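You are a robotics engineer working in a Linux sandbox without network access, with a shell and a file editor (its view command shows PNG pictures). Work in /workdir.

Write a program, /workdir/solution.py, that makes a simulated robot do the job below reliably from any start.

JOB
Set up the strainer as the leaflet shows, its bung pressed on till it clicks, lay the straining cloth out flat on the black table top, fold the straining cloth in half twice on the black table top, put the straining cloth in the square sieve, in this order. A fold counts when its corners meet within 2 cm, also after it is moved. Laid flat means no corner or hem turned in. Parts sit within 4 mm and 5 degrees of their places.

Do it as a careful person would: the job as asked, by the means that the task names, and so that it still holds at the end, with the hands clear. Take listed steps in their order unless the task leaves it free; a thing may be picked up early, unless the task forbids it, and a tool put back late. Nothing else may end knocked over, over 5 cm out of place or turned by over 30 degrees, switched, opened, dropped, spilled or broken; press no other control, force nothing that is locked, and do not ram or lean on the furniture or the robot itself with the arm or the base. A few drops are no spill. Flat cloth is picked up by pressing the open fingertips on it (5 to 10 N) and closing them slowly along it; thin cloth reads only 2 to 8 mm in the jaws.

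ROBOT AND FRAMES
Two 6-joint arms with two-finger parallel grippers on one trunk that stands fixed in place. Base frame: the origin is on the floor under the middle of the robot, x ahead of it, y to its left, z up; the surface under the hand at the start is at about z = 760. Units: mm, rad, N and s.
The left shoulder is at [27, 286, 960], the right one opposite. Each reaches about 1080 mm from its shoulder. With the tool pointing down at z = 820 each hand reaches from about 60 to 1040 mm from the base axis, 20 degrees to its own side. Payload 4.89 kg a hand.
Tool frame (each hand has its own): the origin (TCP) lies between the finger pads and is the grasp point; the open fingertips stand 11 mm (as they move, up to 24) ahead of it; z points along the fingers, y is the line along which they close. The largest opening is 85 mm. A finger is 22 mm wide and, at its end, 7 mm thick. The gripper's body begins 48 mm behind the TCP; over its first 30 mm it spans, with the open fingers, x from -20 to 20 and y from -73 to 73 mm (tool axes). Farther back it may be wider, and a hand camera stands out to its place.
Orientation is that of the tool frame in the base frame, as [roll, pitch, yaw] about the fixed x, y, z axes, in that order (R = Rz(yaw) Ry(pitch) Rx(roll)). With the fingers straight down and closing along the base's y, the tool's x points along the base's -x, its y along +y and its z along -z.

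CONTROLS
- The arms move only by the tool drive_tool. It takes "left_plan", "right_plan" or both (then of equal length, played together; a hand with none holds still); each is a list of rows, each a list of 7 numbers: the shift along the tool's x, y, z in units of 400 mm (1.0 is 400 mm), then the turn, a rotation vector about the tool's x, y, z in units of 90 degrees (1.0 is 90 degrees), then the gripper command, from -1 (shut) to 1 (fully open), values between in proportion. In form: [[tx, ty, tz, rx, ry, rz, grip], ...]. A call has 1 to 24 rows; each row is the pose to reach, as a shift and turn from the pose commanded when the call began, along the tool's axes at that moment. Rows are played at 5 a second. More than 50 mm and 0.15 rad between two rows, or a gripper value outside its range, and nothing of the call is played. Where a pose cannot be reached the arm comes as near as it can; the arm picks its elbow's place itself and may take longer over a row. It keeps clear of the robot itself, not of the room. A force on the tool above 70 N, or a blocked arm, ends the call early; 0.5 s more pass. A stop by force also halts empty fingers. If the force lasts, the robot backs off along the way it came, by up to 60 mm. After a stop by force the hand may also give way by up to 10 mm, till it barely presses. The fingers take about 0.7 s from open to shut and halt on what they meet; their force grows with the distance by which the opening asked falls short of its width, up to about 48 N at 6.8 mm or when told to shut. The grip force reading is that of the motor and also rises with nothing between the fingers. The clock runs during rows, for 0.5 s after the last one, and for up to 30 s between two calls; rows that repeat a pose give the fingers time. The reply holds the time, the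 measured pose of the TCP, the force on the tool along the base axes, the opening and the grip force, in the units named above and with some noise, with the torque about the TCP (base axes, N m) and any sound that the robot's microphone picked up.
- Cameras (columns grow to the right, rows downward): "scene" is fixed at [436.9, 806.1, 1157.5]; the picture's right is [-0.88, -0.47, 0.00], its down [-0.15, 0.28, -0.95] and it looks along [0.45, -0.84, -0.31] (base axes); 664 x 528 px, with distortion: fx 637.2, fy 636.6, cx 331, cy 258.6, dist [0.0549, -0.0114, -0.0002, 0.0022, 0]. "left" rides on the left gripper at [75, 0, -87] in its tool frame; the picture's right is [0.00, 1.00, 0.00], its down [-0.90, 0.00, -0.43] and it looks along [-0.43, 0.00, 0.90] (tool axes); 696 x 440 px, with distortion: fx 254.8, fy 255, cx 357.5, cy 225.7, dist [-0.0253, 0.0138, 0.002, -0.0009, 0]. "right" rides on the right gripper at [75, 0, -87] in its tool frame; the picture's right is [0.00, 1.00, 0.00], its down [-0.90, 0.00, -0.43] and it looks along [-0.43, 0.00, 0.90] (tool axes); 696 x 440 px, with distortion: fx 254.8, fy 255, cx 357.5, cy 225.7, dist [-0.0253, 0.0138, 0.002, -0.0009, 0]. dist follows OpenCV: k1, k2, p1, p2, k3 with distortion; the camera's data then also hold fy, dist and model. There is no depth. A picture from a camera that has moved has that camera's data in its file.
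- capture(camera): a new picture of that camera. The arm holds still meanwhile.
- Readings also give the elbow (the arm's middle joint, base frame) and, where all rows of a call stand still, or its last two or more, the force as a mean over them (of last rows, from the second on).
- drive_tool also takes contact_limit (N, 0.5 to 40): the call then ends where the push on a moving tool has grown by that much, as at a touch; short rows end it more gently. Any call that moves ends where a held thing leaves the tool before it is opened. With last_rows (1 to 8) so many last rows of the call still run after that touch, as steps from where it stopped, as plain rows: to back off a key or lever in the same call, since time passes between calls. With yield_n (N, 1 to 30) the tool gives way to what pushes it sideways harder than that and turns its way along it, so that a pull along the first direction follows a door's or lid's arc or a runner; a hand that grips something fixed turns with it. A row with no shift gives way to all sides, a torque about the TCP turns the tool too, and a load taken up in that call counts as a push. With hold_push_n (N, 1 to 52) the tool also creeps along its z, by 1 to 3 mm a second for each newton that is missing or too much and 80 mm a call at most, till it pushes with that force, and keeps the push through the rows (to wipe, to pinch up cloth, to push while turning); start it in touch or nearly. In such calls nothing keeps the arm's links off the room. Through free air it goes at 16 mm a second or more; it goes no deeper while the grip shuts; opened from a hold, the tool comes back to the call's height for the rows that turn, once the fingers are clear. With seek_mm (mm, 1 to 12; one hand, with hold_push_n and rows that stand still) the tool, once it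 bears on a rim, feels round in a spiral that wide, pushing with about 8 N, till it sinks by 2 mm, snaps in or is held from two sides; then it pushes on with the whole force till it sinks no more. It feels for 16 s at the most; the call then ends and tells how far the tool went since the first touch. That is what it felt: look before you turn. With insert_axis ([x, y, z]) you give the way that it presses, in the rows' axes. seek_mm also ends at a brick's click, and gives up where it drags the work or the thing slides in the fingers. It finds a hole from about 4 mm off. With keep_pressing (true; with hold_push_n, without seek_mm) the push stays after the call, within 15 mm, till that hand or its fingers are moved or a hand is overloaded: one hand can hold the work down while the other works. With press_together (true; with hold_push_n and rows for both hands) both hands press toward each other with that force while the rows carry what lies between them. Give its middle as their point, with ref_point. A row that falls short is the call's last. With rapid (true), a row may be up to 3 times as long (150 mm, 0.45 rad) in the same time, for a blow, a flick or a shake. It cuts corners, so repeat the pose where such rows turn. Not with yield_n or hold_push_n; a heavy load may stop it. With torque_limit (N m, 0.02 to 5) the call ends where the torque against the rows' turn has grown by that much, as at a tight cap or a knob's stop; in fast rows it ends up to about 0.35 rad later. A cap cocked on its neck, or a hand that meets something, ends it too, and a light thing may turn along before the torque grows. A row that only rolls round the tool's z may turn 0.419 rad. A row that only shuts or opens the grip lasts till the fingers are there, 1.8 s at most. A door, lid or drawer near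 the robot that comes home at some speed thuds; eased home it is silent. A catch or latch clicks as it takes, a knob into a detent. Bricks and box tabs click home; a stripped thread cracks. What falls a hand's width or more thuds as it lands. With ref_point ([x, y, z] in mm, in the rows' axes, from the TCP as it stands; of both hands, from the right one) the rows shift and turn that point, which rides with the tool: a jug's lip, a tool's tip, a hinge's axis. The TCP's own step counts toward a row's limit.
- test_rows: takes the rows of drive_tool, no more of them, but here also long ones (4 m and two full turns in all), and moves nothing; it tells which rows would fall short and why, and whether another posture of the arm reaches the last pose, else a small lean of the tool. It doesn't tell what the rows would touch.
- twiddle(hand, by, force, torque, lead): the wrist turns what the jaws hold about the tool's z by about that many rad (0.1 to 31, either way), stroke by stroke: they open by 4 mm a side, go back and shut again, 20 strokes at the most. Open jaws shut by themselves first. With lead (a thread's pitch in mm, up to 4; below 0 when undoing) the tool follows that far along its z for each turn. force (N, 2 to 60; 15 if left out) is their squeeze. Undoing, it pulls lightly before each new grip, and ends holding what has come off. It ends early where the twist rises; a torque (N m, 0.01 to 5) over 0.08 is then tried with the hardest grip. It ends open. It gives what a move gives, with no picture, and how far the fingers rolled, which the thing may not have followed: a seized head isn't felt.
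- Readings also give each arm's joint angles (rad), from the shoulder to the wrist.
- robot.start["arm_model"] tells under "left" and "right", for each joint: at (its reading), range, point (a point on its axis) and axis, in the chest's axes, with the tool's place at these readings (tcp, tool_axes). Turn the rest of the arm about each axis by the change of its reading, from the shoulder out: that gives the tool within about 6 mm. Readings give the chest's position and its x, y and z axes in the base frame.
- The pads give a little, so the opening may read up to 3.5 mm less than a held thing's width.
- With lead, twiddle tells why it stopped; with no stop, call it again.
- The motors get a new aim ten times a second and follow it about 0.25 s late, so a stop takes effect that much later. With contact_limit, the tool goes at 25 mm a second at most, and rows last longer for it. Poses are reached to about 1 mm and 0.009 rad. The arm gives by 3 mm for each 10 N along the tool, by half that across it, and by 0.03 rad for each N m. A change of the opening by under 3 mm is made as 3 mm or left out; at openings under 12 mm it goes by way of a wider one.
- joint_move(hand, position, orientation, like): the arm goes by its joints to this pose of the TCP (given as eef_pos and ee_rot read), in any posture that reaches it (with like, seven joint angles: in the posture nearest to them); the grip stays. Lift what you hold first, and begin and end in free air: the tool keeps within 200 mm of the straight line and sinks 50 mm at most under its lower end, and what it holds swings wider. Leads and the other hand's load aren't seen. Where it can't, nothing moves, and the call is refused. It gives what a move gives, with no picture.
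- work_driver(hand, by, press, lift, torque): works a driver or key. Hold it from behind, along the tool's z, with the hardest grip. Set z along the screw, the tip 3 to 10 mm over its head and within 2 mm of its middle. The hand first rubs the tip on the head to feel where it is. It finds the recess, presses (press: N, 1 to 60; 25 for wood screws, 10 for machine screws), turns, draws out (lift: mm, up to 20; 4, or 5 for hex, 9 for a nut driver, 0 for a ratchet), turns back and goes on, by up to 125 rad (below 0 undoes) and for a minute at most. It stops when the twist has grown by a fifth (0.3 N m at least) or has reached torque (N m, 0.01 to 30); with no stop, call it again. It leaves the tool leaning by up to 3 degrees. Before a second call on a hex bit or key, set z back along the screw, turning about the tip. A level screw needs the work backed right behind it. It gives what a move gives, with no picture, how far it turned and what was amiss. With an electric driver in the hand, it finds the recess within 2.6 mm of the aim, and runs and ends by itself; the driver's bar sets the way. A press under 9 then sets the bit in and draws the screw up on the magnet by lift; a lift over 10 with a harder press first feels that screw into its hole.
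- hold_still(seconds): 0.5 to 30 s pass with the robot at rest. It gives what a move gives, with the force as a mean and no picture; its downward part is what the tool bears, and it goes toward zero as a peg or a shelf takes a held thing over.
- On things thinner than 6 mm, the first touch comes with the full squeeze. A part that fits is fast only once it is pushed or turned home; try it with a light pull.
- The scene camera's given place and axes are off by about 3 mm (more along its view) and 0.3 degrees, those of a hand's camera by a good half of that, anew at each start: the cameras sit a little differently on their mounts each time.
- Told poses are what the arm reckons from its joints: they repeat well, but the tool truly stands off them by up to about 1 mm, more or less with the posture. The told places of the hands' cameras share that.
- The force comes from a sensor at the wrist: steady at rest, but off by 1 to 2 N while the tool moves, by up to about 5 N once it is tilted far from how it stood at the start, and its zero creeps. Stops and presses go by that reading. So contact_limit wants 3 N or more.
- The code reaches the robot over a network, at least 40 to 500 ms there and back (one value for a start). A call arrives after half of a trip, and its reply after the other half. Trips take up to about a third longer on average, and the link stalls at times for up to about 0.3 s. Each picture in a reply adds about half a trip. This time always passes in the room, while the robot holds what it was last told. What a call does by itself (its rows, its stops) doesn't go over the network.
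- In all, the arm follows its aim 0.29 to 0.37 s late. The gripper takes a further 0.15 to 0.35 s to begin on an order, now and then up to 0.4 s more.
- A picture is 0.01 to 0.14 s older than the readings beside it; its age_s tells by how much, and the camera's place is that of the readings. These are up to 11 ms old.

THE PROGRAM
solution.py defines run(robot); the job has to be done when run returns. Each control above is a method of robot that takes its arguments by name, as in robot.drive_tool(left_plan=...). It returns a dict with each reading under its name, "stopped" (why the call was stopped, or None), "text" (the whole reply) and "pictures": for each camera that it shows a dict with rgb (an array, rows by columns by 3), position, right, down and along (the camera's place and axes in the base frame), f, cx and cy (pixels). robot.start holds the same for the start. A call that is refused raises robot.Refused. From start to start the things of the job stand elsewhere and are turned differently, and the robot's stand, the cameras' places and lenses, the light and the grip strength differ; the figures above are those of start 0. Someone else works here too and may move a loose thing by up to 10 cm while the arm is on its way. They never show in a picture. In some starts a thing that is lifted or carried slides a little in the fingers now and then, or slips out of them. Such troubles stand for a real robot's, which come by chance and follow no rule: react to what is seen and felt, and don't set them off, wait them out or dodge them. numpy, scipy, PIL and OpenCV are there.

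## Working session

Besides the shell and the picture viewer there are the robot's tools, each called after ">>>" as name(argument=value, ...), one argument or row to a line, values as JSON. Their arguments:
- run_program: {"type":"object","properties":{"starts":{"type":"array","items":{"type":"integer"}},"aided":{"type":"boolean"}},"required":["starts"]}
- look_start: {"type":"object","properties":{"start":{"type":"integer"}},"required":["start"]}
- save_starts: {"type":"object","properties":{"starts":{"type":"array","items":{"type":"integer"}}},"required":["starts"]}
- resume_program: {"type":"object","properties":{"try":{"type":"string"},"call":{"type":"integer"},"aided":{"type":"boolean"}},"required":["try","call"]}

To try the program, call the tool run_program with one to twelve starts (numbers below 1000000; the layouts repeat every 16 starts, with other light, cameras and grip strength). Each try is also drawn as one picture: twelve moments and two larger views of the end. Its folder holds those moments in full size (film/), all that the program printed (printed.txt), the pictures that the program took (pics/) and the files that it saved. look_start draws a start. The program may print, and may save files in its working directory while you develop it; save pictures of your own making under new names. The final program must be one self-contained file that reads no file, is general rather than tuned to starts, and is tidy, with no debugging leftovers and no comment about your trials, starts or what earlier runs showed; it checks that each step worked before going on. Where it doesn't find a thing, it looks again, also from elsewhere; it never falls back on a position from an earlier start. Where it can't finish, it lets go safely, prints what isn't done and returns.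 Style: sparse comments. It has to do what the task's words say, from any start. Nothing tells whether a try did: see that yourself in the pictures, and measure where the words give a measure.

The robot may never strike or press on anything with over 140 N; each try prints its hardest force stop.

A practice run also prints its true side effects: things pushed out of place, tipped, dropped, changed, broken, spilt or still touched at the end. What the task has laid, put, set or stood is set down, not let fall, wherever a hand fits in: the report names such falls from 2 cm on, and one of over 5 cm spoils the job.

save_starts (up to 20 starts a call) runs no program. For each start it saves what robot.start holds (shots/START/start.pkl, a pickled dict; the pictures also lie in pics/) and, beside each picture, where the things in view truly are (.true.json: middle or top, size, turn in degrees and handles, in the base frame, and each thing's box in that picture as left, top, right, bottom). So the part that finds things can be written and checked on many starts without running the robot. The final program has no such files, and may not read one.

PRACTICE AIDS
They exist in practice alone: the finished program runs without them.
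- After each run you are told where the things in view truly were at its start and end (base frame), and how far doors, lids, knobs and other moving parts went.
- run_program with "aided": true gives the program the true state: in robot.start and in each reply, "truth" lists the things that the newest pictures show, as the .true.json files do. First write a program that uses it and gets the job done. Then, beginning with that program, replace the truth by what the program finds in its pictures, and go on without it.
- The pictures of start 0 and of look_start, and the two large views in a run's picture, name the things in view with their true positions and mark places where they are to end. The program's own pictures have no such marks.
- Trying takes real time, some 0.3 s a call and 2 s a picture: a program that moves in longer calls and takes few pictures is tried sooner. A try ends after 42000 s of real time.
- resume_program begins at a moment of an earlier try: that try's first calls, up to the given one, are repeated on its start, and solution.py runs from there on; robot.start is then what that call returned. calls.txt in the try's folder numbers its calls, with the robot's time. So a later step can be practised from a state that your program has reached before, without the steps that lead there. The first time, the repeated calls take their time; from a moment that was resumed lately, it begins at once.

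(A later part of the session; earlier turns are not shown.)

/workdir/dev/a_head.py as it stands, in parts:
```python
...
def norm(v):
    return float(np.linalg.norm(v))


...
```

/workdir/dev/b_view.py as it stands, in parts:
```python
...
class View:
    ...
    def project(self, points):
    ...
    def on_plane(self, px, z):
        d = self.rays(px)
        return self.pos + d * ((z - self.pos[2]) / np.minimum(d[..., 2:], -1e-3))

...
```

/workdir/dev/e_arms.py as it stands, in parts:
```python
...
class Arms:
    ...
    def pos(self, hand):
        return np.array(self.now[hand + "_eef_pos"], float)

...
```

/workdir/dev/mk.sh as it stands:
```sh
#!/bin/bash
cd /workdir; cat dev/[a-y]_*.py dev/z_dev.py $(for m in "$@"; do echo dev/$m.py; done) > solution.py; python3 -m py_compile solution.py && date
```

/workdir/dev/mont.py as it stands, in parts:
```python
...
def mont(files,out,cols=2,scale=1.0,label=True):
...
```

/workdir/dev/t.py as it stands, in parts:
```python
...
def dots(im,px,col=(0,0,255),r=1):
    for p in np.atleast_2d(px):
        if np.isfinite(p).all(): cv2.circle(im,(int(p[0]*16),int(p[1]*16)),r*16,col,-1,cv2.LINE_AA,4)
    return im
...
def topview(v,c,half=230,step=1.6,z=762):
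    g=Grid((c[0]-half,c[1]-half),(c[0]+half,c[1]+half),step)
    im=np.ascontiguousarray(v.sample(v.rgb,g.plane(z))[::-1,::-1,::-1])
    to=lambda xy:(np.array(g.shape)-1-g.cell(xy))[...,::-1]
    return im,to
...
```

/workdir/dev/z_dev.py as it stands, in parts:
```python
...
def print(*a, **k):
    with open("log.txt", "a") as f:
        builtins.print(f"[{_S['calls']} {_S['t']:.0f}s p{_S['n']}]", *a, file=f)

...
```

```bash
cd /workdir/dev && sed -n 380,720p f_strainer.py
```

```text
        self.lead = None
        for place, hand, z in places:
            view = arms.inspect(hand, at(place, z), bearing(at(place, z) - arms.base[hand]) * (z < BAR_ON_RAILS), 340, 70)
            bars = [b for b in self.loose_bars(view, z, place) if not self.missed(b) and bar_clarity(view, b) > 0.25]
            if bars:
                return min(bars, key=lambda b: b[0] if z == BAR_ON_RAILS else norm(b[:2] - place[:2]))
        self.filled = self.seated_bars()
        if len(self.filled) == 3:
            return None
        bars = [(bar_clarity(v, b) - self.missed(b), b) for v in self.look_round()
                for z in (TABLE + 12, TABLE + 50) for b in self.loose_bars(v, z)]
        return max(bars, key=lambda b: b[0])[1] if bars else None

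    def missed(self, bar):
        return sum(norm(bar[:2] - miss[:2]) < 25 for miss in self.misses)

    def measure_bar(self, hand, near):
        """A bar's pose, seen from its side and from above, and whether it lies flat. Other bars go on the map."""
        arms = self.arms
        radial = bearing(near[:3] - arms.base[hand])
        across = radial + wrap(near[3] + np.pi / 2 - radial, np.pi)
        levels = (near[2], TABLE + 8, TABLE + 38, TABLE + 66)
        views = [arms.inspect(hand, near[:3], across, 215, 100)]
        found = next((bars for bars in (self.loose_bars(views[0], z, near) for z in levels) if bars), None)
        if found is None:
            self.misses.append(near)
            raise Mishap("the bar isn't where it was")
        first, *others = sorted(found, key=lambda b: norm(b[:2] - near[:2]))
        across = radial + wrap(first[3] + np.pi / 2 - radial, np.pi)
        views.append(arms.inspect(hand, first[:3], across, 190, 0))

        def starts():
            yield first
            for z in levels:
                for second in self.loose_bars(views[1], z, first):
                    if abs(wrap(second[3] - first[3], np.pi)) < 0.4 and norm(second[:2] - first[:2]) < 70:
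                        yield from (bar_from_ends(views, [first, second]) + [0, 0, 0, 0, k] for k in (0, 0.12, -0.12))

        pose, share = first, 0.0
        for start in starts():
            fit = fit_outline(views, [whiteness(v) for v in views], bar_outline, start, [20, 20, 15, 0.2, 0.2], 3, (12, 6, 3, 2))
            if fit[2] > share and TABLE < fit[0][2] < TABLE + 100:
                pose, _, share = fit
            if share > 0.88:
                break
        print("bar", pose, share)
        if share < 0.45 or share < 0.8 and bar_clarity(views[0], pose) < 0.15:
            self.misses.append(near)
            raise Mishap("the bar can't be made out")
        if hand == "right" and share > 0.9 and not arms.mount[hand].any() and abs(pose[2] - BAR_ON_RAILS) < 8:
            pose = self.calibrate_on_bar(views, pose, across)
        self.note_bars(others, pose)
        return pose, share > 0.88 and abs(pose[4]) < 0.05

    def note_bars(self, seen, replaced=None):
        """Puts loose bars on the map, in place of those that were noted near a pose."""
        self.strays = [b for b in self.strays if replaced is None or norm(b[:2] - replaced[:2]) > 130] + list(seen)
        taken = [self.table.grid.polygon(square(b, b[3], BAR_LENGTH, BAR_WIDTH)) for b in self.strays]
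        height = max([b[2] - TABLE + BAR_HEIGHT / 2 for b in self.strays], default=0.0)
        self.table.things["bars"] = np.any(taken + [np.zeros_like(self.table.top)], axis=0), height

    def calibrate_on_bar(self, views, pose, across):
        """A bar on its rails lies at a known height, which tells how the right camera sits on its hand."""
        radial = bearing(pose[:3] - self.arms.base["right"])
        views = views + [self.arms.inspect("right", pose[:3], across + 1.5 * np.sign(radial - across + 1e-6), 240, 60)]
        start = np.r_[pose[:2], BAR_ON_RAILS, pose[3], 0]
        fitted, mount, share = fit_outline(views, [whiteness(v) for v in views], bar_outline, start,
                                           [20, 20, 0.3, 0.2, 0.002], 3, (9, 4, 2.5, 2), np.zeros(6))
        print("calibrated", fitted, mount * [1, 1, 1, 1000, 1000, 1000], share)
        if share < 0.85:
            return pose
        self.arms.mount["right"] = mount
        return fitted

    def bar_grips(self, pose):
        """Tool poses on a bar: best a little off its middle, so that the camera sees the nearer head."""
        for flip in (0, np.pi):
            frame = bar_frame(pose) @ turn(UP * flip)
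            for lean, roll in ((0, 0), (0.15, 0), (0, 0.35), (0, -0.35)):
                R = frame @ down(0, lean, roll)
                z = tip_length(BAR_WIDTH) * np.cos(lean) + 11 * np.sin(lean) - BAR_HEIGHT / 2 + 1.2 + 14 * abs(roll)
                for x in (30, 55, 85):
                    p = pose[:3] + frame @ [-x - z * np.tan(lean), -z * np.tan(roll), z]
                    yield p, R, -0.06 * x - 4 * lean - 15 * abs(roll), down(0, lean).T, x < 60 and roll == 0

    def take_bar(self, hand, pose, flat):
        """The held bar's middle and axes in the tool's frame, and whether that grip will do for the notches."""
        grip = (self.best_pose(hand, self.bar_grips(pose), 28, ("board", "pan"))
                or self.best_pose(hand, self.bar_grips(pose), 20, ("board", "pan", "bars")))
        if grip is None:
            self.misses.append(pose)
            raise Mishap("no way to reach the bar")
        p, R, frame, neat = grip
        if flat:
            self.grasp(hand, p, R, 28, 0, (7, 13), lambda view: self.bar_fit(view, pose)[1] > 0.5)
        else:
            self.grasp(hand, p + R[:, 2] * 3, R, 32, 0, (7, 17))
        centre = self.arms.rot(hand).T @ (pose[:3] - self.arms.pos(hand)) * [1, 0, 1]
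        self.arms.load[hand] = centre + box_corners(np.linspace(-121, 121, 13), (-10, 10), (-6, 5)) @ frame.T
        self.arms.move(hand, self.arms.pos(hand) + UP * 30, step=15.0)
        return centre, frame, neat and flat

    def bar_fit(self, view, pose):
        """Fits a bar that lies under the camera, starting from where its near head shows."""
        axis = bar_frame(pose)[:, 0] * np.sign(bar_frame(pose)[:, 0] @ view.tool[:, 0])
        xs = BAR_LENGTH / 2 + np.arange(-26, 26.0)
        line = pose[:3] + np.outer(xs, axis) + UP * BAR_HEIGHT / 2
        level = np.log(view.sample(whiteness(view), line) + 20)
        fall = (level[:-3] - level[3:]) * view.sees(line)[3:]
        if fall.max() < 0.15:
            return pose, 0.0
        start = np.r_[pose[:3] + axis * (xs[np.argmax(fall)] + 1.5 - BAR_LENGTH / 2), pose[3:]]
        pose, _, share = fit_outline([view], [whiteness(view)], bar_outline, start, [4, 4, 3, 0.02, 0.05], 3, (12, 6, 3, 2))
        return pose, share

    def bar_in_hand(self, view, centre, frame):
        """The held bar's middle and axes in the tool's frame, as the picture shows them."""
        p, R = self.arms.pos("left"), self.arms.rot("left")
        axis = R @ frame[:, 0]
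        start = np.r_[p + R @ centre, bearing(axis), -np.arcsin(axis[2])]
        pose, share = self.bar_fit(view, start)
        print("in hand", R.T @ (pose[:3] - p) - centre, np.degrees(pose[3:] - start[3:]), share)
        if share < 0.55:
            raise Mishap("the bar has slid in the fingers")
        return R.T @ (pose[:3] - p), R.T @ bar_frame(pose)

    def insert_bar(self, notch, centre, frame):
        """Slides the bar sideways on the rim under a light push till it sinks into its notches."""
        arms = self.arms

        def tool_pose(flip):
            target = turn(UP * (self.pan[2] + flip))
            R = target @ frame.T
            return self.seat(notch) - R @ centre, R, target

        def ease(flip):
            p, R, _ = tool_pose(flip)
            slack = min(arms.slack("left", p, R), arms.slack("left", p + UP * 130, R))
            return min(slack, 40) - 4 * abs(wrap(heading_of(R) - heading_of(arms.rot("left"))))

        flip, rim = max((0, np.pi), key=ease), PAN_HEIGHT - NOTCH_FLOOR
        p, R, _ = tool_pose(flip)
        arms.travel("left", p + UP * 110, R, step=36.0)
        for along, sweep in ((0, 0), (0, 1.6), (0, -2.6), (1.5, 2.6), (-1.5, -2.6), (0, 4)):
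            view = arms.look("left")
            self.recheck_pan(view)
            centre, frame = self.bar_in_hand(view, centre, frame)
            p, R, axes = tool_pose(flip)
            if sweep:
                arms.move("left", p + axes @ [along, 0, rim + 3], R, step=10.0)
                aside = sweep * np.interp(np.arange(24), [0, 3, 8, 18, 23], [0, 0.1, 1, -1, 0])
                arms.play({"left": [(p + axes @ [along, y, rim + 3], R, 0.0) for y in aside]},
                          hold_push_n=3, insert_axis=(R.T @ -UP).tolist())
                print("insert", along, sweep, axes.T @ (arms.pos("left") - p), arms.force("left"), arms.torque("left"))
                if arms.pos("left")[2] < p[2] + rim - 2:
                    arms.move("left", at(arms.pos("left"), p[2] - 4), step=3.0, contact_limit=7)
                print("  down", axes.T @ (arms.pos("left") - p), arms.force("left"), arms.torque("left"))
                if arms.pos("left")[2] < p[2] + 5:
                    return self.let_go("left", 22, 50)
            arms.move("left", p + UP * (rim + 14), R, step=25.0)
        raise Mishap("the bar doesn't go into its notches")

    def seated_bars(self):
        """Which notches hold a bar, going by two pictures of the pan."""
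        radial = bearing(self.pan_point() - self.arms.base["left"])
        across = radial + wrap(self.pan[2] + np.pi / 2 - radial, np.pi)
        views = [self.arms.inspect("left", self.pan_point(z=PAN_HEIGHT), across, 260, ahead) for ahead in (100, 10)]
        self.recheck_pan(views[1])
        seated = set()
        for notch in range(3):
            start = np.r_[self.seat(notch), self.pan[2], 0]
            pose, _, share = fit_outline(views, [whiteness(v) for v in views], bar_outline, start,
                                         [3, 3, 5, 0.02, 0.05], 3, (4, 2.5, 2))
            print("seated?", notch, pose - start, share)
            if share > 0.55 and norm(pose[:3] - start[:3]) < 4.5 and abs(pose[4]) < 0.03:
                seated.add(notch)
        return seated

    def fit_bars_step(self):
        arms = self.arms
        if len(self.filled) == 3:
            self.filled = self.seated_bars()
            return len(self.filled) == 3
        near, self.sighting = self.find_bar() if self.sighting is None else self.sighting, None
        if near is None:
            return False
        hand = self.nearer_hand(near, 800)
        self.lead = near
        centre, frame, neat = self.take_bar(hand, *self.measure_bar(hand, near))
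        if hand == "left" and neat:
            notch = min(set(range(3)) - self.filled)
            self.insert_bar(notch, centre, frame)
            self.filled.add(notch)
            self.lead = None
            return False
        side = np.sign(wrap(bearing(arms.rot(hand) @ frame[:, 0])))
        spot, yaw = self.free_spot(np.array([BAR_LENGTH, 70]), side * np.radians([90, 70, 110, 45, 20]))
        # Let go aslant, a bar that may be on its side comes to lie flat.
        R = turn(UP * yaw) @ turn([0 if neat else 0.7 * side, 0, 0]) @ frame.T
        self.set_down(hand, at(spot, TABLE + (BAR_HEIGHT / 2 if neat else 16)) - R @ centre, R, 28 if neat else 19)
        self.sighting = np.r_[spot, TABLE + BAR_HEIGHT / 2, yaw, 0]
        self.note_bars([self.sighting])
        return False

    # ------------------------------------------------------------ sieve

    def measure_sieve(self, hand, near):
        arms = self.arms
        radial = bearing(near[:3] - arms.base[hand])
        views = [arms.inspect(hand, near[:3], radial, 300, 90)]
        found = search_sieve(views, self.table.grid)
        if found is None:
            raise Mishap("the sieve isn't where it was")
        if norm(found[:2] - near[:2]) > 25:
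            near = found
        views.append(arms.inspect(hand, near[:3], radial + 0.8, 240, 10))
        pose, _, share = fit_outline(views, [greenness(v) for v in views], sieve_outline, near,
                                     [20, 20, 15, 0.2, 0.1, 0.1], 2, (16, 8, 4, 2.5))
        print("sieve", pose, share)
        if share < 0.6:
            raise Mishap("the sieve can't be made out")
        self.mark_sieve(pose)
        return pose

    def sieve_grips(self, pose):
        """Tool poses on the middle of each wall, with the sieve's axes seen from that wall."""
        for wall in range(4):
            frame = sieve_frame(pose) @ turn(UP * wall * np.pi / 2)
            for heading in (np.pi / 2, -np.pi / 2):
                p = pose[:3] + frame @ [SIEVE_SIDE / 2 - SIEVE_WALL / 2, 0, tip_length(0) - SIEVE_BITE]
                yield p, frame @ down(heading), frame

    def take_sieve(self, hand, pose):
        """Grips the wall from which the sieve can be brought to its next place."""
        options = []
        self.relay = self.free_spot(np.full(2, SIEVE_SIDE + 10), np.radians([0, 15, -15, 30, -30, 45]), ("sieve",))
        for p, R, frame in self.sieve_grips(pose):
            held = R.T @ (pose[:3] - p), R.T @ frame
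            ahead = self.sieve_target(hand, *held)
            if ahead is not None:
                swing = abs(wrap(heading_of(R) - heading_of(ahead[1])))
                options.append((p, R, ahead[2] - 0.15 * swing + (p[2] - pose[2]) / 20, held))
        grip = self.best_pose(hand, options, 30, ("sieve", "board", "pan", "walls"))
        if grip is None:
            return None
        p, R, (centre, frame) = grip

        def still_there(view):
            now, _, share = fit_outline([view], [greenness(view)], sieve_outline, pose, [3, 3, 3, 0.02, 0.02, 0.02], 2, (9, 4, 2.5))
            print("still", now - pose, share)
            return share > 0.7

        self.grasp(hand, p, R, 30, 0, (0.4, 8), still_there)
        centre = centre + R.T @ (p - self.arms.pos(hand)) * [1, 0, 1]
        edge = np.linspace(-105, 105, 8)
        self.arms.load[hand] = centre + box_corners(edge, edge, (-SIEVE_HEIGHT - 6, 0)) @ frame.T
        del self.table.things["sieve"]
        self.arms.move(hand, self.arms.pos(hand) + UP * 35, step=12.0)
        return centre, frame

    def sieve_target(self, hand, centre, frame):
        """The best tool pose, and its merit, for setting the sieve down: in the pan, or where the left hand gets at it."""
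        arms = self.arms
        if hand == "left":
            place, yaw = self.pan_point(z=NOTCH_FLOOR + BAR_HEIGHT + SIEVE_HEIGHT), self.pan[2]
        else:
            place, yaw = at(self.relay[0], TABLE + SIEVE_HEIGHT), self.relay[1]
        heights, points = self.table.heights(("pan", "walls", "sieve", "cloth"), 12), gripper_points(30)
        options = []
        for k in range(4):
            R = turn(UP * (yaw + k * np.pi / 2)) @ frame.T
            p = place - R @ centre
            slack = min(arms.slack(hand, p, R), arms.slack(hand, p + UP * 110, R))
            if slack > 0 and arms.clearance(p, R, points, heights) > 0:
                options.append((p, R, min(slack, 60) / 60 - norm((p - arms.base[hand])[:2]) / 1000))
        return max(options, key=lambda o: o[2]) if options else None

    def insert_sieve(self, centre, frame):
        """Lowers the sieve where it goes deepest: it may have sagged in the fingers."""
        arms = self.arms
        p, R, _ = self.sieve_target("left", centre, frame)
        arms.travel("left", p + UP * 60 + unit(at(R @ centre, 0)) * 36, R, step=30.0)
        view = arms.look("left")
        view.clear[morph(view.tint(1) > 0.09, cv2.MORPH_DILATE, 6)] = 0
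        self.recheck_pan(view)
        p, R, _ = self.sieve_target("left", centre, frame)
        above = PAN_HEIGHT - NOTCH_FLOOR - BAR_HEIGHT + 22

        def lower(nudge):
            q = p + R @ [*nudge, 0]
            arms.move_all({"left": [(at(arms.pos("left"), max(arms.pos("left")[2], p[2] + above)),), (q + UP * above, R)]}, 20.0)
            arms.move("left", q - UP * 4, R, step=3.0, contact_limit=5)
            print("insert", nudge, arms.pos("left") - q, arms.force("left"), arms.torque("left"))
            return arms.pos("left")[2] - p[2]

        stops = {}
        for nudge in ((0, 0), (4, 0), (-4, 0), (0, 4), (0, -4)):
            stops[nudge] = lower(nudge)
            if stops[nudge] < 4:
                break
        else:
            lower(min(stops, key=lambda nudge: stops[nudge] + 0.5 * norm(nudge)))
        self.let_go("left", 18, 50)

    def fit_sieve_step(self):
        if self.sighting is None:
            self.sighting = search_sieve(self.look_round(), self.table.grid)
            if self.sighting is None:
                return False
        near, self.sighting = self.sighting, None
        hand = self.nearer_hand(near, 800)
        pose = self.measure_sieve(hand, near)
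        place = self.pan_point(z=NOTCH_FLOOR + BAR_HEIGHT + SIEVE_HEIGHT)
        print("sieve off", pose[:3] - place, np.degrees(wrap(pose[3] - self.pan[2], np.pi / 2)))
        if norm(pose[:2] - place[:2]) < 3.0 and abs(pose[2] - place[2]) < 3.5 and norm(pose[4:6]) < 0.025:
            self.sieve = pose
            return True
        held = self.take_sieve(hand, pose)
        if held is None:
            raise Mishap("no way to reach the sieve")
        if hand == "left":
            self.insert_sieve(*held)
            self.sighting = np.r_[place, self.pan[2], 0, 0]
        else:
            p, R, _ = self.sieve_target(hand, *held)
            self.set_down(hand, p, R, 30)
            self.sighting = np.r_[p + R @ held[0], self.relay[1], 0, 0]
        self.mark_sieve(self.sighting)
        return False

    def set_up(self):
        views = self.survey()
        self.calibrate_on_pan()
        self.sighting = search_bung(views, self.table.grid)
        self.persist("the bung", self.fit_bung_step, 8)
        self.persist("the bars", self.fit_bars_step, 20)
        self.table.things.pop("bars", None)
        self.sighting = search_sieve(views, self.table.grid)
        self.persist("the sieve", self.fit_sieve_step, 10)
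```

```bash
cd /workdir && sed -i 's/turn(\[0 if neat else 0.7 \* side, 0, 0\])/turn([0 if neat else -0.7 * side, 0, 0])/' dev/f_strainer.py && dev/mk.sh m1 && cat dev/exp1.py dev/m2.py dev/m3.py dev/m4.py
```

```text
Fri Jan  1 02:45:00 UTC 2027

class X(Bench):
    peek = True
    shut = 0.0
    def corners(self, tag=None, camera="scene"):
        _S["tag"] = tag
        if tag: print("==", tag)
        v = self.arms.look(camera)
        return np.array([t for t in v.truth if t["name"] == "straining cloth"][0]["own_corners"])

    def over(self, tag, c, hand="left", height=330):
        a = self.arms
        a.park(OTHER[hand])
        a.travel(hand, at(c, TABLE + height - 87) + [10, 0, 0], down(), 85.0)
        return self.corners(tag, hand)

    def touch_pose(self, q, R, opening):
        edge = 11 * np.clip(-R[2, 0] / 0.3, -1, 1)
        return at(q, TABLE) - R @ [edge, 0, tip_length(opening)] + UP * (11 - abs(edge)) * abs(R[2, 0])

    def approach(self, grips):
        a = self.arms
        a.move_all({h: a.route(h, self.touch_pose(q, R, g) + UP * 60, R, g) for h, (q, R, g) in grips.items()})
        a.move_all({h: [(self.touch_pose(q, R, g) + UP * 14, R)] for h, (q, R, g) in grips.items()}, 25.0)

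    def pinch(self, grips, drift=None, push=7, rate=4.0):
        a = self.arms
        a.move_all({h: [(self.touch_pose(q, R, g) - UP * 8, R)] for h, (q, R, g) in grips.items()}, 4.0, contact_limit=4)
        paths = {}
        for h, (q, R, g) in grips.items():
            p = a.pos(h)
            gs = [g] * 4 + list(np.arange(g - rate, 12.5, -rate)) + [self.shut] * 5
            d = np.zeros(3) if drift is None else drift[h]
            paths[h] = [(p + d * (g - x) / g + R[:, 0] * 0.3 * (k % 2) * (k < len(gs) - 2), R, x) for k, x in enumerate(gs)]
        a.play(paths, hold_push_n=push, insert_axis=(R.T @ -UP).tolist())
        for h in grips: print("pinch", h, a.pos(h), a.width(h), a.now[h + "_grasp_force"], a.force(h))
        a.move_all({h: [(a.pos(h) + UP * 8,)] for h in grips})
        return all(a.width(h) > 0.3 for h in grips)

    def release(self, hands, g=30, spread=False):
        a = self.arms
        if spread:
            a.move_all({h: [(a.pos(h) - UP * 15,)] for h in hands}, 4.0, contact_limit=4)
            gs = (0, 0, 0, *np.arange(13, g + 1, 4), g, g, g)
            a.play({h: [(a.pos(h) + a.rot(h)[:, 0] * 0.3 * (k % 2), a.rot(h), x) for k, x in enumerate(gs)] for h in hands}, hold_push_n=spread)
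            print("spread", [(a.width(h), a.force(h)) for h in hands])
        else:
            a.play({h: [(a.pos(h), a.rot(h), x) for x in (14, g, g)] for h in hands})
        a.move_all({h: [(a.pos(h) + UP * 70,)] for h in hands}, 15.0)

    def corner_grip(self, K, i, inward, depth=30, g=50, hand="left"):
        heading = bearing(inward)
        q = K[i, :2] + unit(inward[:2]) * depth
        if abs(wrap(heading - self.arms.azimuth(hand, at(q, 790), down()))) > 2.6:
            heading += np.pi
        return q, down(heading), g

    def hang_one(self, hand, K, i, start, end):
        a = self.arms
        centre = np.array([t for t in self.arms.robot.truth if t["name"] == "straining cloth"][0]["centre"])
        grip = self.corner_grip(K, i, centre - K[i], 22, 50, hand)
        self.approach({hand: grip})
        if not self.pinch({hand: grip}):
            raise Mishap("empty")
        R = down(bearing(start - end))
        a.move(hand, at((a.pos(hand) + start) / 2, TABLE + 250), R, step=30.0)
        a.move(hand, at(start, TABLE + 440), step=30.0)
        self.corners("hang")
        a.move_all({hand: [(at(start + (end - start) * 0.9, TABLE + 60),), (at(end, TABLE + 30),)]}, 25.0)
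        self.release([hand])

    def lift_pair(self, grips, middle, v, height):
        """v: the way the hands will go when laying"""
        a = self.arms
        self.approach(grips)
        d = unit(at(grips["right"][0] - grips["left"][0], 0))
        if not self.pinch(grips, {"left": d * 12, "right": -d * 12}):
            raise Mishap("empty")
        n = np.cross(UP, v) * np.sign(np.cross(UP, v)[1])
        span = min(norm(a.pos("left") - a.pos("right")), 230)
        span = max(span, 170)
        a.move_all({h: [(a.pos(h) + UP * 50 + s * unit(a.pos("right") - a.pos("left")) * 5,)] for h, s in zip(HANDS, (1, -1))}, 20.0)
        Rs = {}
        for h, s in zip(HANDS, (1, -1)):
            Rs[h] = down(bearing(-s * n - v))
        a.move_all({h: [(at(middle + s * n * span / 2, TABLE + height), Rs[h])] for h, s in zip(HANDS, (1, -1))}, 25.0)
        hit = a.move_all({h: [(at(middle + s * n * 215, TABLE + height), Rs[h])] for h, s in zip(HANDS, (1, -1))}, 3.0, contact_limit=3.5)
        span = norm(a.pos("left") - a.pos("right"))
        print("stretch", hit, span, a.force("left"), a.force("right"), a.width("left"), a.width("right"))
        return n, span, Rs

    def lay_pair(self, middle, end, n, span, Rs, height, drag=30, low=30, spread=False, g=30):
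        a = self.arms
        v = unit(end - middle)
        ways = {h: [(at(middle + s * n * span / 2, TABLE + height), Rs[h]),
                    (at(end - v * drag + s * n * span / 2, TABLE + low + 15), Rs[h]),
                    (at(end + s * n * span / 2, TABLE + low), Rs[h])] for h, s in zip(HANDS, (1, -1))}
        a.move_all(ways, 18.0)
        print("laid", a.force("left"), a.force("right"))
        self.corners("laid")
        self.release(HANDS, g, spread)

    def pair(self, K, i, j, inward, depth=28, g=50):
        if K[i, 1] < K[j, 1]:
            i, j = j, i
        return {"left": self.corner_grip(K, i, inward(i), depth, g, "left"), "right": self.corner_grip(K, j, inward(j), depth, g, "right")}

    def drag(self, moves, push=4, g=0.0):
        """moves: {hand: (from, to)}"""
        a = self.arms
        grips = {}
        for h, (q, r) in moves.items():
            heading = bearing(np.array(q) - np.array(r))
            if abs(wrap(heading - a.azimuth(h, at(q, 790), down()))) > 2.6: heading += np.pi
            grips[h] = (q, down(heading), g)
        self.approach(grips)
        a.move_all({h: [(self.touch_pose(q, R, g) - UP * 8, R)] for h, (q, R, g) in grips.items()}, 4.0, contact_limit=4)
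        n = int(max(norm(r[:2] - q[:2]) for q, r in moves.values()) / 3) + 1
        a.play({h: [(a.pos(h) + at(r[:2] - q[:2], 0) * f, a.rot(h), g) for f in np.r_[0, 0, np.linspace(0, 1, n + 1)]] for h, (q, r) in moves.items()}, hold_push_n=push)
        print("drag", [a.force(h) for h in moves])
        a.move_all({h: [(a.pos(h) + UP * 50,)] for h in moves}, 15.0)

    def fold(self, grips, ends, u, apex=0.9, low=6, g=24, after=0.0):
        """grips {hand:(q,R,g)}; ends {hand:(q,R)}: where the fingertips end"""
        a = self.arms
        self.approach(grips)
        drift = {h: u * g[2] / 2 for h, g in grips.items()}
        if not self.pinch(grips, drift):
            raise Mishap("empty")
        ways = {}
        for h in grips:
            R0, (q1, R1) = a.rot(h), ends[h]
            t0 = a.pos(h) + R0[:, 2] * 24
            t1 = at(q1, TABLE + low + 11 * abs(R1[2, 0]) + 8 * abs(R1[2, 1]))
            rv = Rotation.from_matrix(R1 @ R0.T).as_rotvec()
            L = norm((t1 - t0)[:2]) / 2
            ways[h] = []
            for f in np.linspace(0, 1, 25)[1:]:
                R = turn(rv * np.clip(f * 1.25, 0, 1)) @ R0
                hump = 0.5 * (1 - abs(2 * f - 1)) + 0.5 * np.sin(np.pi * f)
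                ways[h].append((t0 + (t1 - t0) * f + UP * hump * apex * L - R[:, 2] * 24, R, self.shut))
        a.play({h: w[:12] for h, w in ways.items()})
        self.corners("mid") if self.peek else None
        a.play({h: w[12:] for h, w in ways.items()})
        print("end", [a.force(h) for h in grips], [a.pos(h) - ways[h][-1][0] for h in grips])
        self.corners("laid") if self.peek else None
        a.play({h: [(a.pos(h), a.rot(h), x) for x in (14, g, g)] for h in grips})
        a.move_all({h: [(a.pos(h) - a.rot(h)[:, 2] * 45 + u * after,), (a.pos(h) - a.rot(h)[:, 2] * 45 + UP * 60 + u * after,)] for h in grips}, 15.0)

def gaps(K, pairs):
    print("GAPS", [(K[i] - K[j]).astype(int).tolist() for i, j in pairs])

def inwards(K, k):
    return unit(unit((K[(k + 1) % 4] - K[k]) * [1, 1, 0]) + unit((K[k - 1] - K[k]) * [1, 1, 0]))

def main(robot):
    _S["cloth"] = True
    job = X(robot); a = job.arms
    K = job.corners("start")
    s = np.array([0, 28., 0])
    job.drag({"left": (K[2] + inwards(K, 2) * 38, K[2] + inwards(K, 2) * 38 + s * 0.8), "right": (K[3] + inwards(K, 3) * 38, K[3] + inwards(K, 3) * 38 + s * 1.5)})
    K = job.corners("s")
    for i, j in ((3, 1), (2, 0), (3, 1)):
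        d = unit((K[i] - K[j]) * [1, 1, 0])
        job.drag({"left": (K[i] - d * 38, K[i] - d * 28), "right": (K[j] + d * 38, K[j] + d * 28)})
        K = job.corners("s")
    K = job.over("sheet", [505, 30], height=380)

def pat(job, h, q, force):
    a = job.arms
    a.travel(h, at(q, TABLE + 24 + 40), down(), 0.0)
    a.move(h, at(q, TABLE + 20), step=5.0, contact_limit=3)
    a.play({h: [(a.pos(h), a.rot(h), 0.0)] * 12}, hold_push_n=force)
    a.move(h, a.pos(h) + UP * 50, step=15.0)

def main(robot):
    _S["cloth"] = True
    job = X(robot); a = job.arms
    K = job.corners("start")
    a.park("left")
    lean, g, job.shut = {1: (0.5, 60, 0.0), 2: (0.85, 38, 0.0), 3: (0.5, 38, 4.0)}[VAR]
    A, B = (K[0] + K[1]) / 2, (K[2] + K[3]) / 2
    u = unit((B - A) * [1, 1, 0]); axis = np.cross(-u, UP); w = np.cross(u, UP)
    A = A + u * min(0, (K[0] - A) @ u, (K[1] - A) @ u)
    along = 72
    R = down(bearing(w))
    job.fold({"right": (A + u * (g / 2 - 4) + w * along, R, g)}, {"right": (B - u * (g - 7) + w * along, turn(axis * lean) @ R)}, u, apex=0.85, low=10)
    a.move("right", [470, 140, TABLE + 180], R, 85.0)
    K = job.corners("fold2", "right")
    pat(job, "right", K[1] + w * 12 - u * 10, 20)
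    K = job.corners("s")

def main(robot):
    _S["cloth"] = True
    job = X(robot); a = job.arms
    K = job.corners("start")
    a.park("left")
    R = down(0)
    for x in (408, 470, 530):
        a.travel("right", [x, 175, TABLE + 24 + 40], R, 0.0)
        if VAR == 1:
            a.move("right", [x, 175, TABLE + 24 + 10], step=10.0, contact_limit=4)
            print("sweep from", a.pos("right"), a.force("right"))
            a.move("right", a.pos("right") + [0, 58, 0], step=6.0)
        else:
            a.move("right", [x, 195, TABLE + 24 + 30], step=10.0)
            a.move("right", [x, 195, TABLE + 24], step=4.0, contact_limit=3)
            p = a.pos("right")
            print("wipe from", a.pos("right"), a.force("right"))
            a.play({"right": [(p + [0, y, 0], R, 0.0) for y in np.arange(0, 31, 3.)]}, hold_push_n=2)
        a.move("right", a.pos("right") + UP * 40, step=20.0)
        K = job.corners("s")
    a.move("right", [470, 140, TABLE + 180], R, 85.0)
    K = job.corners("fold2", "right")
    if VAR == 1:
        o = toward(np.radians(-46)); q = np.array([552., 72, 0]) - o * 24; g = 68; L = 200; half = 112; inset = 24; yaw = np.radians(-36); R = down(bearing(o)); flip = 0
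    else:
        o = toward(np.radians(134)); q = K.mean(0) - o * 28; g = 76; L = 200; half = 112; inset = 28; yaw = np.radians(144); R = down(bearing(-o)); flip = np.pi
    grip = {"right": (q, R, g)}
    job.approach(grip)
    if not job.pinch(grip): raise Mishap("empty")
    p = a.pos("right")
    a.move_all({"right": [(p - o * 30 + UP * 60,), (p - o * L * 0.7 + UP * (L + 60),)]}, 15.0)
    job.corners("mid")
    o = toward(yaw); R = down(yaw - flip)
    c = np.array([766., -334, 772])
    a.move("right", c - o * (half - 20) + UP * (L + 60), R, step=25.0)
    e = c + o * (half - inset)
    a.move_all({"right": [(c - o * (half - 20) + UP * (L + 30),), (e - o * 12 + UP * 55,), (e + UP * 32,)]}, 10.0)
    job.corners("laid")
    a.move("right", a.pos("right") - UP * 15, step=4.0, contact_limit=4)
    p = a.pos("right")
    a.play({"right": [(p + R[:, 0] * 0.3 * (k % 2), R, x) for k, x in enumerate((0, 0, 0, *np.arange(13, 46, 4), 46, 46, 46))]}, hold_push_n=3)
    a.move("right", a.pos("right") + UP * 80, step=15.0)
    K = job.over("fold2", [756, -334], "right", height=260)
    gaps(K, [(0, 2), (1, 2), (3, 2)])
```

>>> run_program(
  starts=[4,6,7,8,9,10],
  aided=true,
)

```text
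start 4: the program ran to its end; ended at 461 s after 223 calls; force stops 0; side effects: none; picture: runs/033_start4/film.png
truly, at the start (base frame, mm): straining pan middle [678.0, 451.0, 790.0], turned -97.0 degrees; support bar middle [609.0, -246.0, 781.0], turned -97.0 degrees; support bar middle [654.0, -251.0, 781.0], turned -97.0 degrees; support bar middle [700.0, -257.0, 781.0], turned -97.0 degrees; square sieve middle [865.0, -310.0, 786.0], turned 130.0 degrees; drain bung middle [600.0, -11.0, 772.0], turned 85.0 degrees; straining cloth middle [728.0, 100.0, 778.0], its own corners [[706.0, 78.0, 761.0], [768.0, 29.0, 761.0], [807.0, 184.0, 761.0], [571.0, 154.0, 762.0]], 36% lying open; black table top top [725.0, 150.0, 760.0], turned 0.0 degrees; square sieve top [865.0, -310.0, 772.0], turned 130.0 degrees; sieve board middle [775.0, -266.0, 768.0], turned -97.0 degrees
truly, at the end (base frame, mm): straining pan middle [678.0, 451.0, 790.0], turned -97.0 degrees; support bar middle [748.0, 443.0, 803.0], turned -97.0 degrees; support bar middle [678.0, 450.0, 803.0], turned -97.0 degrees; support bar middle [608.0, 459.0, 803.0], turned -97.0 degrees; square sieve middle [677.0, 451.0, 827.0], turned 174.0 degrees; straining cloth middle [728.0, 100.0, 778.0], its own corners [[706.0, 78.0, 761.0], [768.0, 29.0, 761.0], [807.0, 184.0, 761.0], [571.0, 154.0, 762.0]], 36% lying open; black table top top [725.0, 150.0, 760.0], turned 0.0 degrees; square sieve top [677.0, 451.0, 813.0], turned -96.0 degrees; aluminium guide bar middle [750.0, 680.0, 769.0], turned -2.0 degrees; strainer leaflet middle [989.0, 198.0, 893.0], turned -94.0 degrees

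start 6: the program ran to its end; ended at 495 s after 228 calls; force stops 0; side effects: none; picture: runs/033_start6/film.png
truly, at the start (base frame, mm): straining pan middle [732.0, 388.0, 790.0], turned 85.0 degrees; support bar middle [487.0, -219.0, 781.0], turned -92.0 degrees; support bar middle [533.0, -220.0, 781.0], turned -92.0 degrees; support bar middle [579.0, -222.0, 781.0], turned -92.0 degrees; square sieve middle [795.0, -268.0, 786.0], turned 28.0 degrees; drain bung middle [538.0, 76.0, 772.0], turned 91.0 degrees; straining cloth middle [727.0, 66.0, 778.0], its own corners [[698.0, 46.0, 761.0], [735.0, -33.0, 761.0], [803.0, 112.0, 761.0], [623.0, 154.0, 761.0]], 32% lying open; black table top top [675.0, 150.0, 760.0], turned 0.0 degrees; square sieve top [795.0, -268.0, 772.0], turned 28.0 degrees; sieve board middle [655.0, -224.0, 768.0], turned -92.0 degrees
truly, at the end (base frame, mm): straining pan middle [732.0, 388.0, 790.0], turned 85.0 degrees; support bar middle [802.0, 383.0, 803.0], turned -95.0 degrees; support bar middle [663.0, 393.0, 803.0], turned -95.0 degrees; support bar middle [731.0, 388.0, 803.0], turned -95.0 degrees; square sieve middle [731.0, 388.0, 827.0], turned -5.0 degrees; straining cloth middle [727.0, 66.0, 778.0], its own corners [[698.0, 46.0, 761.0], [735.0, -33.0, 761.0], [803.0, 112.0, 761.0], [623.0, 154.0, 761.0]], 32% lying open; black table top top [675.0, 150.0, 760.0], turned 0.0 degrees; square sieve top [731.0, 388.0, 813.0], turned 85.0 degrees; aluminium guide bar middle [700.0, 680.0, 769.0], turned -2.0 degrees; strainer leaflet middle [979.0, 130.0, 893.0], turned -90.0 degrees; sieve board middle [655.0, -224.0, 768.0], turned -92.0 degrees

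start 7: the program ran to its end; ended at 391 s after 218 calls; force stops 0; side effects: none; picture: runs/033_start7/film.png
truly, at the start (base frame, mm): straining pan middle [602.0, 342.0, 790.0], turned -81.0 degrees; support bar middle [398.0, -309.0, 781.0], turned -84.0 degrees; support bar middle [443.0, -303.0, 781.0], turned -84.0 degrees; support bar middle [489.0, -298.0, 781.0], turned -84.0 degrees; square sieve middle [668.0, -323.0, 786.0], turned -39.0 degrees; drain bung middle [465.0, 168.0, 772.0], turned 95.0 degrees; straining cloth middle [624.0, -8.0, 778.0], its own corners [[616.0, -38.0, 761.0], [695.0, -56.0, 770.0], [708.0, 47.0, 761.0], [486.0, 25.0, 761.0]], 33% lying open; black table top top [625.0, 50.0, 760.0], turned 0.0 degrees; square sieve top [668.0, -323.0, 772.0], turned -39.0 degrees; sieve board middle [565.0, -290.0, 768.0], turned -84.0 degrees
truly, at the end (base frame, mm): straining pan middle [602.0, 342.0, 790.0], turned -81.0 degrees; support bar middle [534.0, 330.0, 803.0], turned -81.0 degrees; support bar middle [602.0, 342.0, 803.0], turned -81.0 degrees; support bar middle [671.0, 353.0, 803.0], turned -81.0 degrees; square sieve middle [602.0, 341.0, 827.0], turned 9.0 degrees; straining cloth middle [624.0, -8.0, 778.0], its own corners [[616.0, -38.0, 761.0], [695.0, -56.0, 770.0], [708.0, 47.0, 761.0], [486.0, 25.0, 761.0]], 33% lying open; black table top top [625.0, 50.0, 760.0], turned 0.0 degrees; square sieve top [602.0, 341.0, 813.0], turned -81.0 degrees; aluminium guide bar middle [650.0, 580.0, 769.0], turned -2.0 degrees; sieve board middle [565.0, -290.0, 768.0], turned -84.0 degrees; strainer leaflet middle [923.0, 137.0, 893.0], turned -93.0 degrees

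start 8: the program ran to its end; ended at 401 s after 201 calls; force stops 0; side effects: none; picture: runs/033_start8/film.png
truly, at the start (base frame, mm): straining pan middle [561.0, 418.0, 790.0], turned 4.0 degrees; support bar middle [382.0, -289.0, 781.0], turned -72.0 degrees; support bar middle [426.0, -275.0, 781.0], turned -72.0 degrees; support bar middle [470.0, -261.0, 781.0], turned -72.0 degrees; square sieve middle [809.0, -303.0, 784.0], turned 104.0 degrees; drain bung middle [433.0, 184.0, 772.0], turned 74.0 degrees; straining cloth middle [642.0, 58.0, 776.0], its own corners [[602.0, 45.0, 761.0], [681.0, -63.0, 770.0], [753.0, 56.0, 761.0], [528.0, 172.0, 761.0]], 37% lying open; black table top top [625.0, 100.0, 760.0], turned 0.0 degrees; square sieve top [808.0, -303.0, 770.0], turned 104.0 degrees; sieve board middle [542.0, -237.0, 768.0], turned -72.0 degrees; aluminium guide bar middle [650.0, 630.0, 769.0], turned -2.0 degrees; strainer leaflet middle [927.0, 86.0, 893.0], turned -89.0 degrees
truly, at the end (base frame, mm): straining pan middle [560.0, 418.0, 790.0], turned 4.0 degrees; support bar middle [565.0, 348.0, 803.0], turned 4.0 degrees; support bar middle [560.0, 417.0, 803.0], turned 4.0 degrees; support bar middle [555.0, 488.0, 803.0], turned -176.0 degrees; square sieve middle [561.0, 417.0, 827.0], turned 94.0 degrees; straining cloth middle [642.0, 58.0, 776.0], its own corners [[602.0, 45.0, 761.0], [681.0, -63.0, 770.0], [753.0, 56.0, 761.0], [528.0, 172.0, 761.0]], 37% lying open; black table top top [625.0, 100.0, 760.0], turned 0.0 degrees; square sieve top [561.0, 417.0, 813.0], turned 4.0 degrees; aluminium guide bar middle [650.0, 630.0, 769.0], turned -2.0 degrees; sieve board middle [542.0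, -237.0, 768.0], turned -72.0 degrees

start 9: the program ran to its end; ended at 331 s after 178 calls; force stops 0; side effects: none; picture: runs/033_start9/film.png
truly, at the start (base frame, mm): straining pan middle [709.0, 381.0, 790.0], turned 85.0 degrees; support bar middle [436.0, -344.0, 781.0], turned -92.0 degrees; support bar middle [481.0, -345.0, 781.0], turned -92.0 degrees; support bar middle [527.0, -347.0, 781.0], turned -92.0 degrees; square sieve middle [721.0, -437.0, 786.0], turned -57.0 degrees; drain bung middle [530.0, 333.0, 772.0], turned -34.0 degrees; straining cloth middle [670.0, -17.0, 781.0], its own corners [[660.0, -47.0, 767.0], [764.0, -8.0, 774.0], [735.0, 29.0, 761.0], [525.0, -21.0, 761.0]], 28% lying open; black table top top [625.0, 50.0, 760.0], turned 0.0 degrees; square sieve top [721.0, -437.0, 772.0], turned -57.0 degrees; sieve board middle [603.0, -349.0, 768.0], turned -92.0 degrees; aluminium guide bar middle [650.0, 580.0, 769.0], turned -2.0 degrees; strainer leaflet middle [916.0, -45.0, 893.0], turned -89.0 degrees
truly, at the end (base frame, mm): straining pan middle [709.0, 381.0, 790.0], turned 85.0 degrees; support bar middle [779.0, 376.0, 803.0], turned -95.0 degrees; support bar middle [709.0, 381.0, 803.0], turned -95.0 degrees; support bar middle [640.0, 385.0, 803.0], turned -95.0 degrees; square sieve middle [709.0, 380.0, 827.0], turned -95.0 degrees; straining cloth middle [670.0, -17.0, 781.0], its own corners [[660.0, -47.0, 767.0], [764.0, -8.0, 774.0], [735.0, 29.0, 761.0], [525.0, -21.0, 761.0]], 28% lying open; black table top top [625.0, 50.0, 760.0], turned 0.0 degrees; square sieve top [709.0, 380.0, 813.0], turned 85.0 degrees; aluminium guide bar middle [650.0, 580.0, 769.0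], turned -2.0 degrees; sieve board middle [603.0, -349.0, 768.0], turned -92.0 degrees

start 10: the program ran to its end; ended at 340 s after 181 calls; force stops 0; side effects: none; picture: runs/033_start10/film.png
truly, at the start (base frame, mm): straining pan middle [518.0, 347.0, 790.0], turned 6.0 degrees; support bar middle [401.0, -375.0, 781.0], turned -80.0 degrees; support bar middle [446.0, -367.0, 781.0], turned -80.0 degrees; support bar middle [491.0, -358.0, 781.0], turned -80.0 degrees; square sieve middle [719.0, -381.0, 786.0], turned -30.0 degrees; drain bung middle [409.0, 85.0, 772.0], turned 19.0 degrees; straining cloth middle [664.0, 48.0, 779.0], its own corners [[634.0, 30.0, 761.0], [719.0, 2.0, 761.0], [773.0, 80.0, 761.0], [589.0, 144.0, 761.0]], 27% lying open; black table top top [625.0, 100.0, 760.0], turned 0.0 degrees; square sieve top [719.0, -381.0, 772.0], turned -30.0 degrees; sieve board middle [566.0, -345.0, 768.0], turned -80.0 degrees; aluminium guide bar middle [650.0, 630.0, 769.0], turned -2.0 degrees; strainer leaflet middle [868.0, 82.0, 893.0], turned -94.0 degrees
truly, at the end (base frame, mm): straining pan middle [518.0, 348.0, 790.0], turned 6.0 degrees; support bar middle [526.0, 278.0, 803.0], turned -174.0 degrees; support bar middle [519.0, 348.0, 803.0], turned -174.0 degrees; support bar middle [511.0, 418.0, 803.0], turned -174.0 degrees; square sieve middle [519.0, 347.0, 827.0], turned 6.0 degrees; straining cloth middle [664.0, 48.0, 779.0], its own corners [[634.0, 30.0, 761.0], [719.0, 2.0, 761.0], [773.0, 80.0, 761.0], [589.0, 144.0, 761.0]], 27% lying open; black table top top [625.0, 100.0, 760.0], turned 0.0 degrees; square sieve top [519.0, 347.0, 813.0], turned 6.0 degrees; sieve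 board middle [566.0, -344.0, 768.0], turned -80.0 degrees; aluminium guide bar middle [650.0, 630.0, 769.0], turned -2.0 degrees; strainer leaflet middle [868.0, 82.0, 893.0], turned -94.0 degrees
```

```bash
cd /workdir && for s in 4 6 7 8 9 10; do echo "== $s"; grep -v "seated?\|recheck\|>>\|in hand" runs/033_start$s/log.txt | cut -c1-150 | grep -i "done\|:\|insert" | head -40; done
```

```text
== 4
[38 75s p13] done: the bung
[71 145s p23] insert 0 1.6 [-0.03 -0.67  1.71] [0.5 0.1 2.4] [-0.4  -0.03  0.06]
[86 174s p27] the bars: stopped in row 9 (right hand): the held thing left the tool; the commanded pose is now the measured one
[91 184s p27] the bars: stopped in row 17 (left hand): the arm was blocked (arm near the other arm); the commanded pose is now the measured one
[104 211s p31] the bars: it has been moved
[124 254s p37] insert 0 1.6 [-1.2   0.04 14.22] [ 0.2  1.1 -0.3] [-0.15  0.04 -0.01]
[158 325s p46] insert 0 1.6 [ 0.01  0.21 14.44] [-0.3 -0.4  2.2] [ 0.23 -0.07 -0.02]
[163 336s p47] insert 0 -2.6 [0.1  0.6  1.65] [-0.6  0.9  2.3] [-0.45  0.05 -0.06]
[170 348s p49] done: the bars
[193 400s p55] the sieve: stopped in row 3 (left hand): the held thing left the tool; the commanded pose is now the measured one
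[217 449s p63] insert (0, 0) [ 0.09  0.35 -1.87] [0.4 1.6 0.5] [-0.43  0.13  0.06]
[223 461s p65] done: the sieve
== 6
[25 54s p10] the bung: stopped in row 14 (left hand): the held thing left the tool; the commanded pose is now the measured one
[56 111s p19] done: the bung
[71 142s p24] the bars: stopped in row 1 (left hand): the held thing left the tool; the commanded pose is now the measured one
[92 188s p30] insert 0 1.6 [ 0.34 -0.01  6.03] [ 0.1  0.  -0.2] [-0.02  0.02  0.  ]
[129 267s p40] insert 0 1.6 [0.58 0.73 7.45] [ 0.3  0.2 -0.1] [-0.05  0.06  0.  ]
[155 337s p50] the bars: stopped in row 9 (left hand): the held thing left the tool; the commanded pose is now the measured one
[188 407s p58] insert 0 1.6 [-0.02  0.11  8.09] [-1.   0.5  0.4] [-0.06 -0.03  0.1 ]
[195 419s p60] done: the bars
[222 483s p67] insert (0, 0) [-0.22 -0.2  -0.57] [ 0.   0.7 -1.8] [-0.15  0.12  0.01]
[228 494s p69] done: the sieve
== 7
[37 60s p13] done: the bung
[67 116s p21] the bars: stopped in row 4 (left hand): the held thing left the tool; the commanded pose is now the measured one
[88 152s p27] insert 0 1.6 [-0.28 -0.48 22.01] [0.5 0.7 2.1] [ 0.25  0.03 -0.06]
[92 160s p28] insert 0 -2.6 [-0.45 -0.12 15.55] [-2.2 -0.1  0.8] [0.06 0.03 0.21]
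[127 225s p37] insert 0 1.6 [ 0.47 -0.2  12.88] [ 0.   0.3 -0.1] [-0.04  0.01  0.01]
[157 278s p44] the bars: stopped in row 1 (left hand): the held thing left the tool; the commanded pose is now the measured one
[178 316s p50] insert 0 1.6 [-0.4  -0.64 15.34] [1.  0.4 0.3] [-0.06 -0.01  0.08]
[185 328s p52] done: the bars
[212 382s p59] insert (0, 0) [-0.58 -0.13 -1.17] [ 0.4  0.4 -1.4] [0.   0.17 0.  ]
[218 391s p61] done: the sieve
== 8
[24 49s p10] the bung: stopped in row 11 (left hand): the held thing left the tool; the commanded pose is now the measured one
[55 102s p19] done: the bung
[75 141s p26] the bars: stopped in row 6 (left hand): the held thing left the tool; the commanded pose is now the measured one
[108 210s p34] insert 0 1.6 [-0.23  0.34  5.57] [-0.4 -0.3 -0.2] [ 0.03 -0.05  0.01]
[129 253s p40] insert 0 1.6 [-0.04 -0.53  7.45] [-0.4  0.1 -0.1] [ 0.08 -0.07  0.1 ]
[151 298s p46] insert 0 1.6 [-0.22 -0.43 10.08] [-0.8 -0.2  0. ] [ 0.01 -0.11  0.  ]
[158 309s p48] done: the bars
[185 369s p55] insert (0, 0) [-0.26 -0.1   4.67] [-0.2  0.4 -1. ] [-0.01  0.05  0.02]
[187 374s p55] insert (4, 0) [-0.08  0.51  4.67] [ 0.3 -0.6 -1.1] [0.12 0.07 0.  ]
[189 378s p55] insert (-4, 0) [ 0.16 -0.51 14.67] [-0.2  0.1 -2.2] [-0.07  0.07  0.01]
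[191 382s p55] insert (0, 4) [-0.35 -0.08  4.67] [-0.7 -0.4 -2.1] [0.04 0.02 0.03]
[193 386s p55] insert (0, -4) [ 0.23  0.28 15.27] [-0.5  0.1 -2.5] [-0.03  0.13  0.  ]
[195 391s p55] insert (0, 0) [-0.66  0.1   4.07] [-0.1  0.3 -0.8] [0.02 0.04 0.01]
[201 401s p57] done: the sieve
== 9
[37 64s p13] done: the bung
[70 127s p23] insert 0 1.6 [-0.42 -0.24  5.3 ] [-1.  -0.1  0.3] [ 0.   -0.11  0.02]
[104 190s p32] insert 0 1.6 [-0.04  0.01  5.52] [ 0.  -0.1 -0.2] [ 0.02 -0.01  0.01]
[138 253s p41] insert 0 1.6 [-0.83 -0.19  4.79] [-0.6  0.   0.2] [-0.02 -0.07  0.02]
[145 263s p43] done: the bars
[172 320s p50] insert (0, 0) [-0.26 -0.23 -0.98] [-0.9  0.  -1. ] [-0.02  0.    0.03]
[178 330s p52] done: the sieve
== 10
[38 66s p13] done: the bung
[72 132s p23] insert 0 1.6 [ 0.   -0.15 16.24] [ 0.  -0.1 -0.1] [0.01 0.03 0.01]
[107 198s p32] insert 0 1.6 [0.47 0.78 9.01] [-0.3 -0.1  0.6] [ 0.01  0.   -0.01]
[141 262s p41] insert 0 1.6 [-0.16  0.28 18.01] [-0.5  0.   0.7] [ 0.   -0.04 -0.01]
[148 273s p43] done: the bars
[175 330s p50] insert (0, 0) [-0.58  0.36  0.34] [-0.7 -0.2 -1.4] [ 0.04  0.01 -0.01]
[181 339s p52] done: the sieve
```

```bash
cd /workdir && dev/py <<'E'
ims=[]
for d in sorted(glob.glob('/workdir/runs/03[1-3]_start*')):
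    s=int(d.split('start')[-1])
    if d.split('/')[-1][:3]=='031' and s!=3: continue
    if d.endswith('033_start8'): continue
    r=Run(d)
    best=None
    for n in range(1,5):
        v=r[n];t=[t for t in (v.truth or []) if t['name']=='straining cloth']
        if t:
            dist=norm(v.pos[:2]-np.array(t[0]['centre'][:2]))
            if best is None or dist<best[0]: best=dist,v,t[0]
    _,v,t=best
    im,to=topview(v,t['centre'],190,1.3)
    for i,k in enumerate(t['own_corners']):
        p=to(v.on_plane(v.project(np.array(k)),762));dots(im,p,(0,0,255),2);cv2.putText(im,str(i),(int(p[0])+3,int(p[1])-3),0,.5,(255,0,0),1)
    cv2.putText(im,str(s),(3,14),0,.5,(0,255,255),1);ims.append(im)
print(t)
mont(ims,'/workdir/tmp/a.png',4,1)
E
```

```text
{'name': 'straining cloth', 'centre': [670.0, -17.0, 781.0], 'corners': [[623.0, 76.0, 761.0], [525.0, -21.0, 761.0], [701.0, -96.0, 761.0], [764.0, -8.0, 774.0]], 'top_z': 830.0, 'own_corners': [[660.0, -47.0, 767.0], [764.0, -8.0, 774.0], [735.0, 29.0, 761.0], [525.0, -21.0, 761.0]], 'lies_open': 0.28}
```

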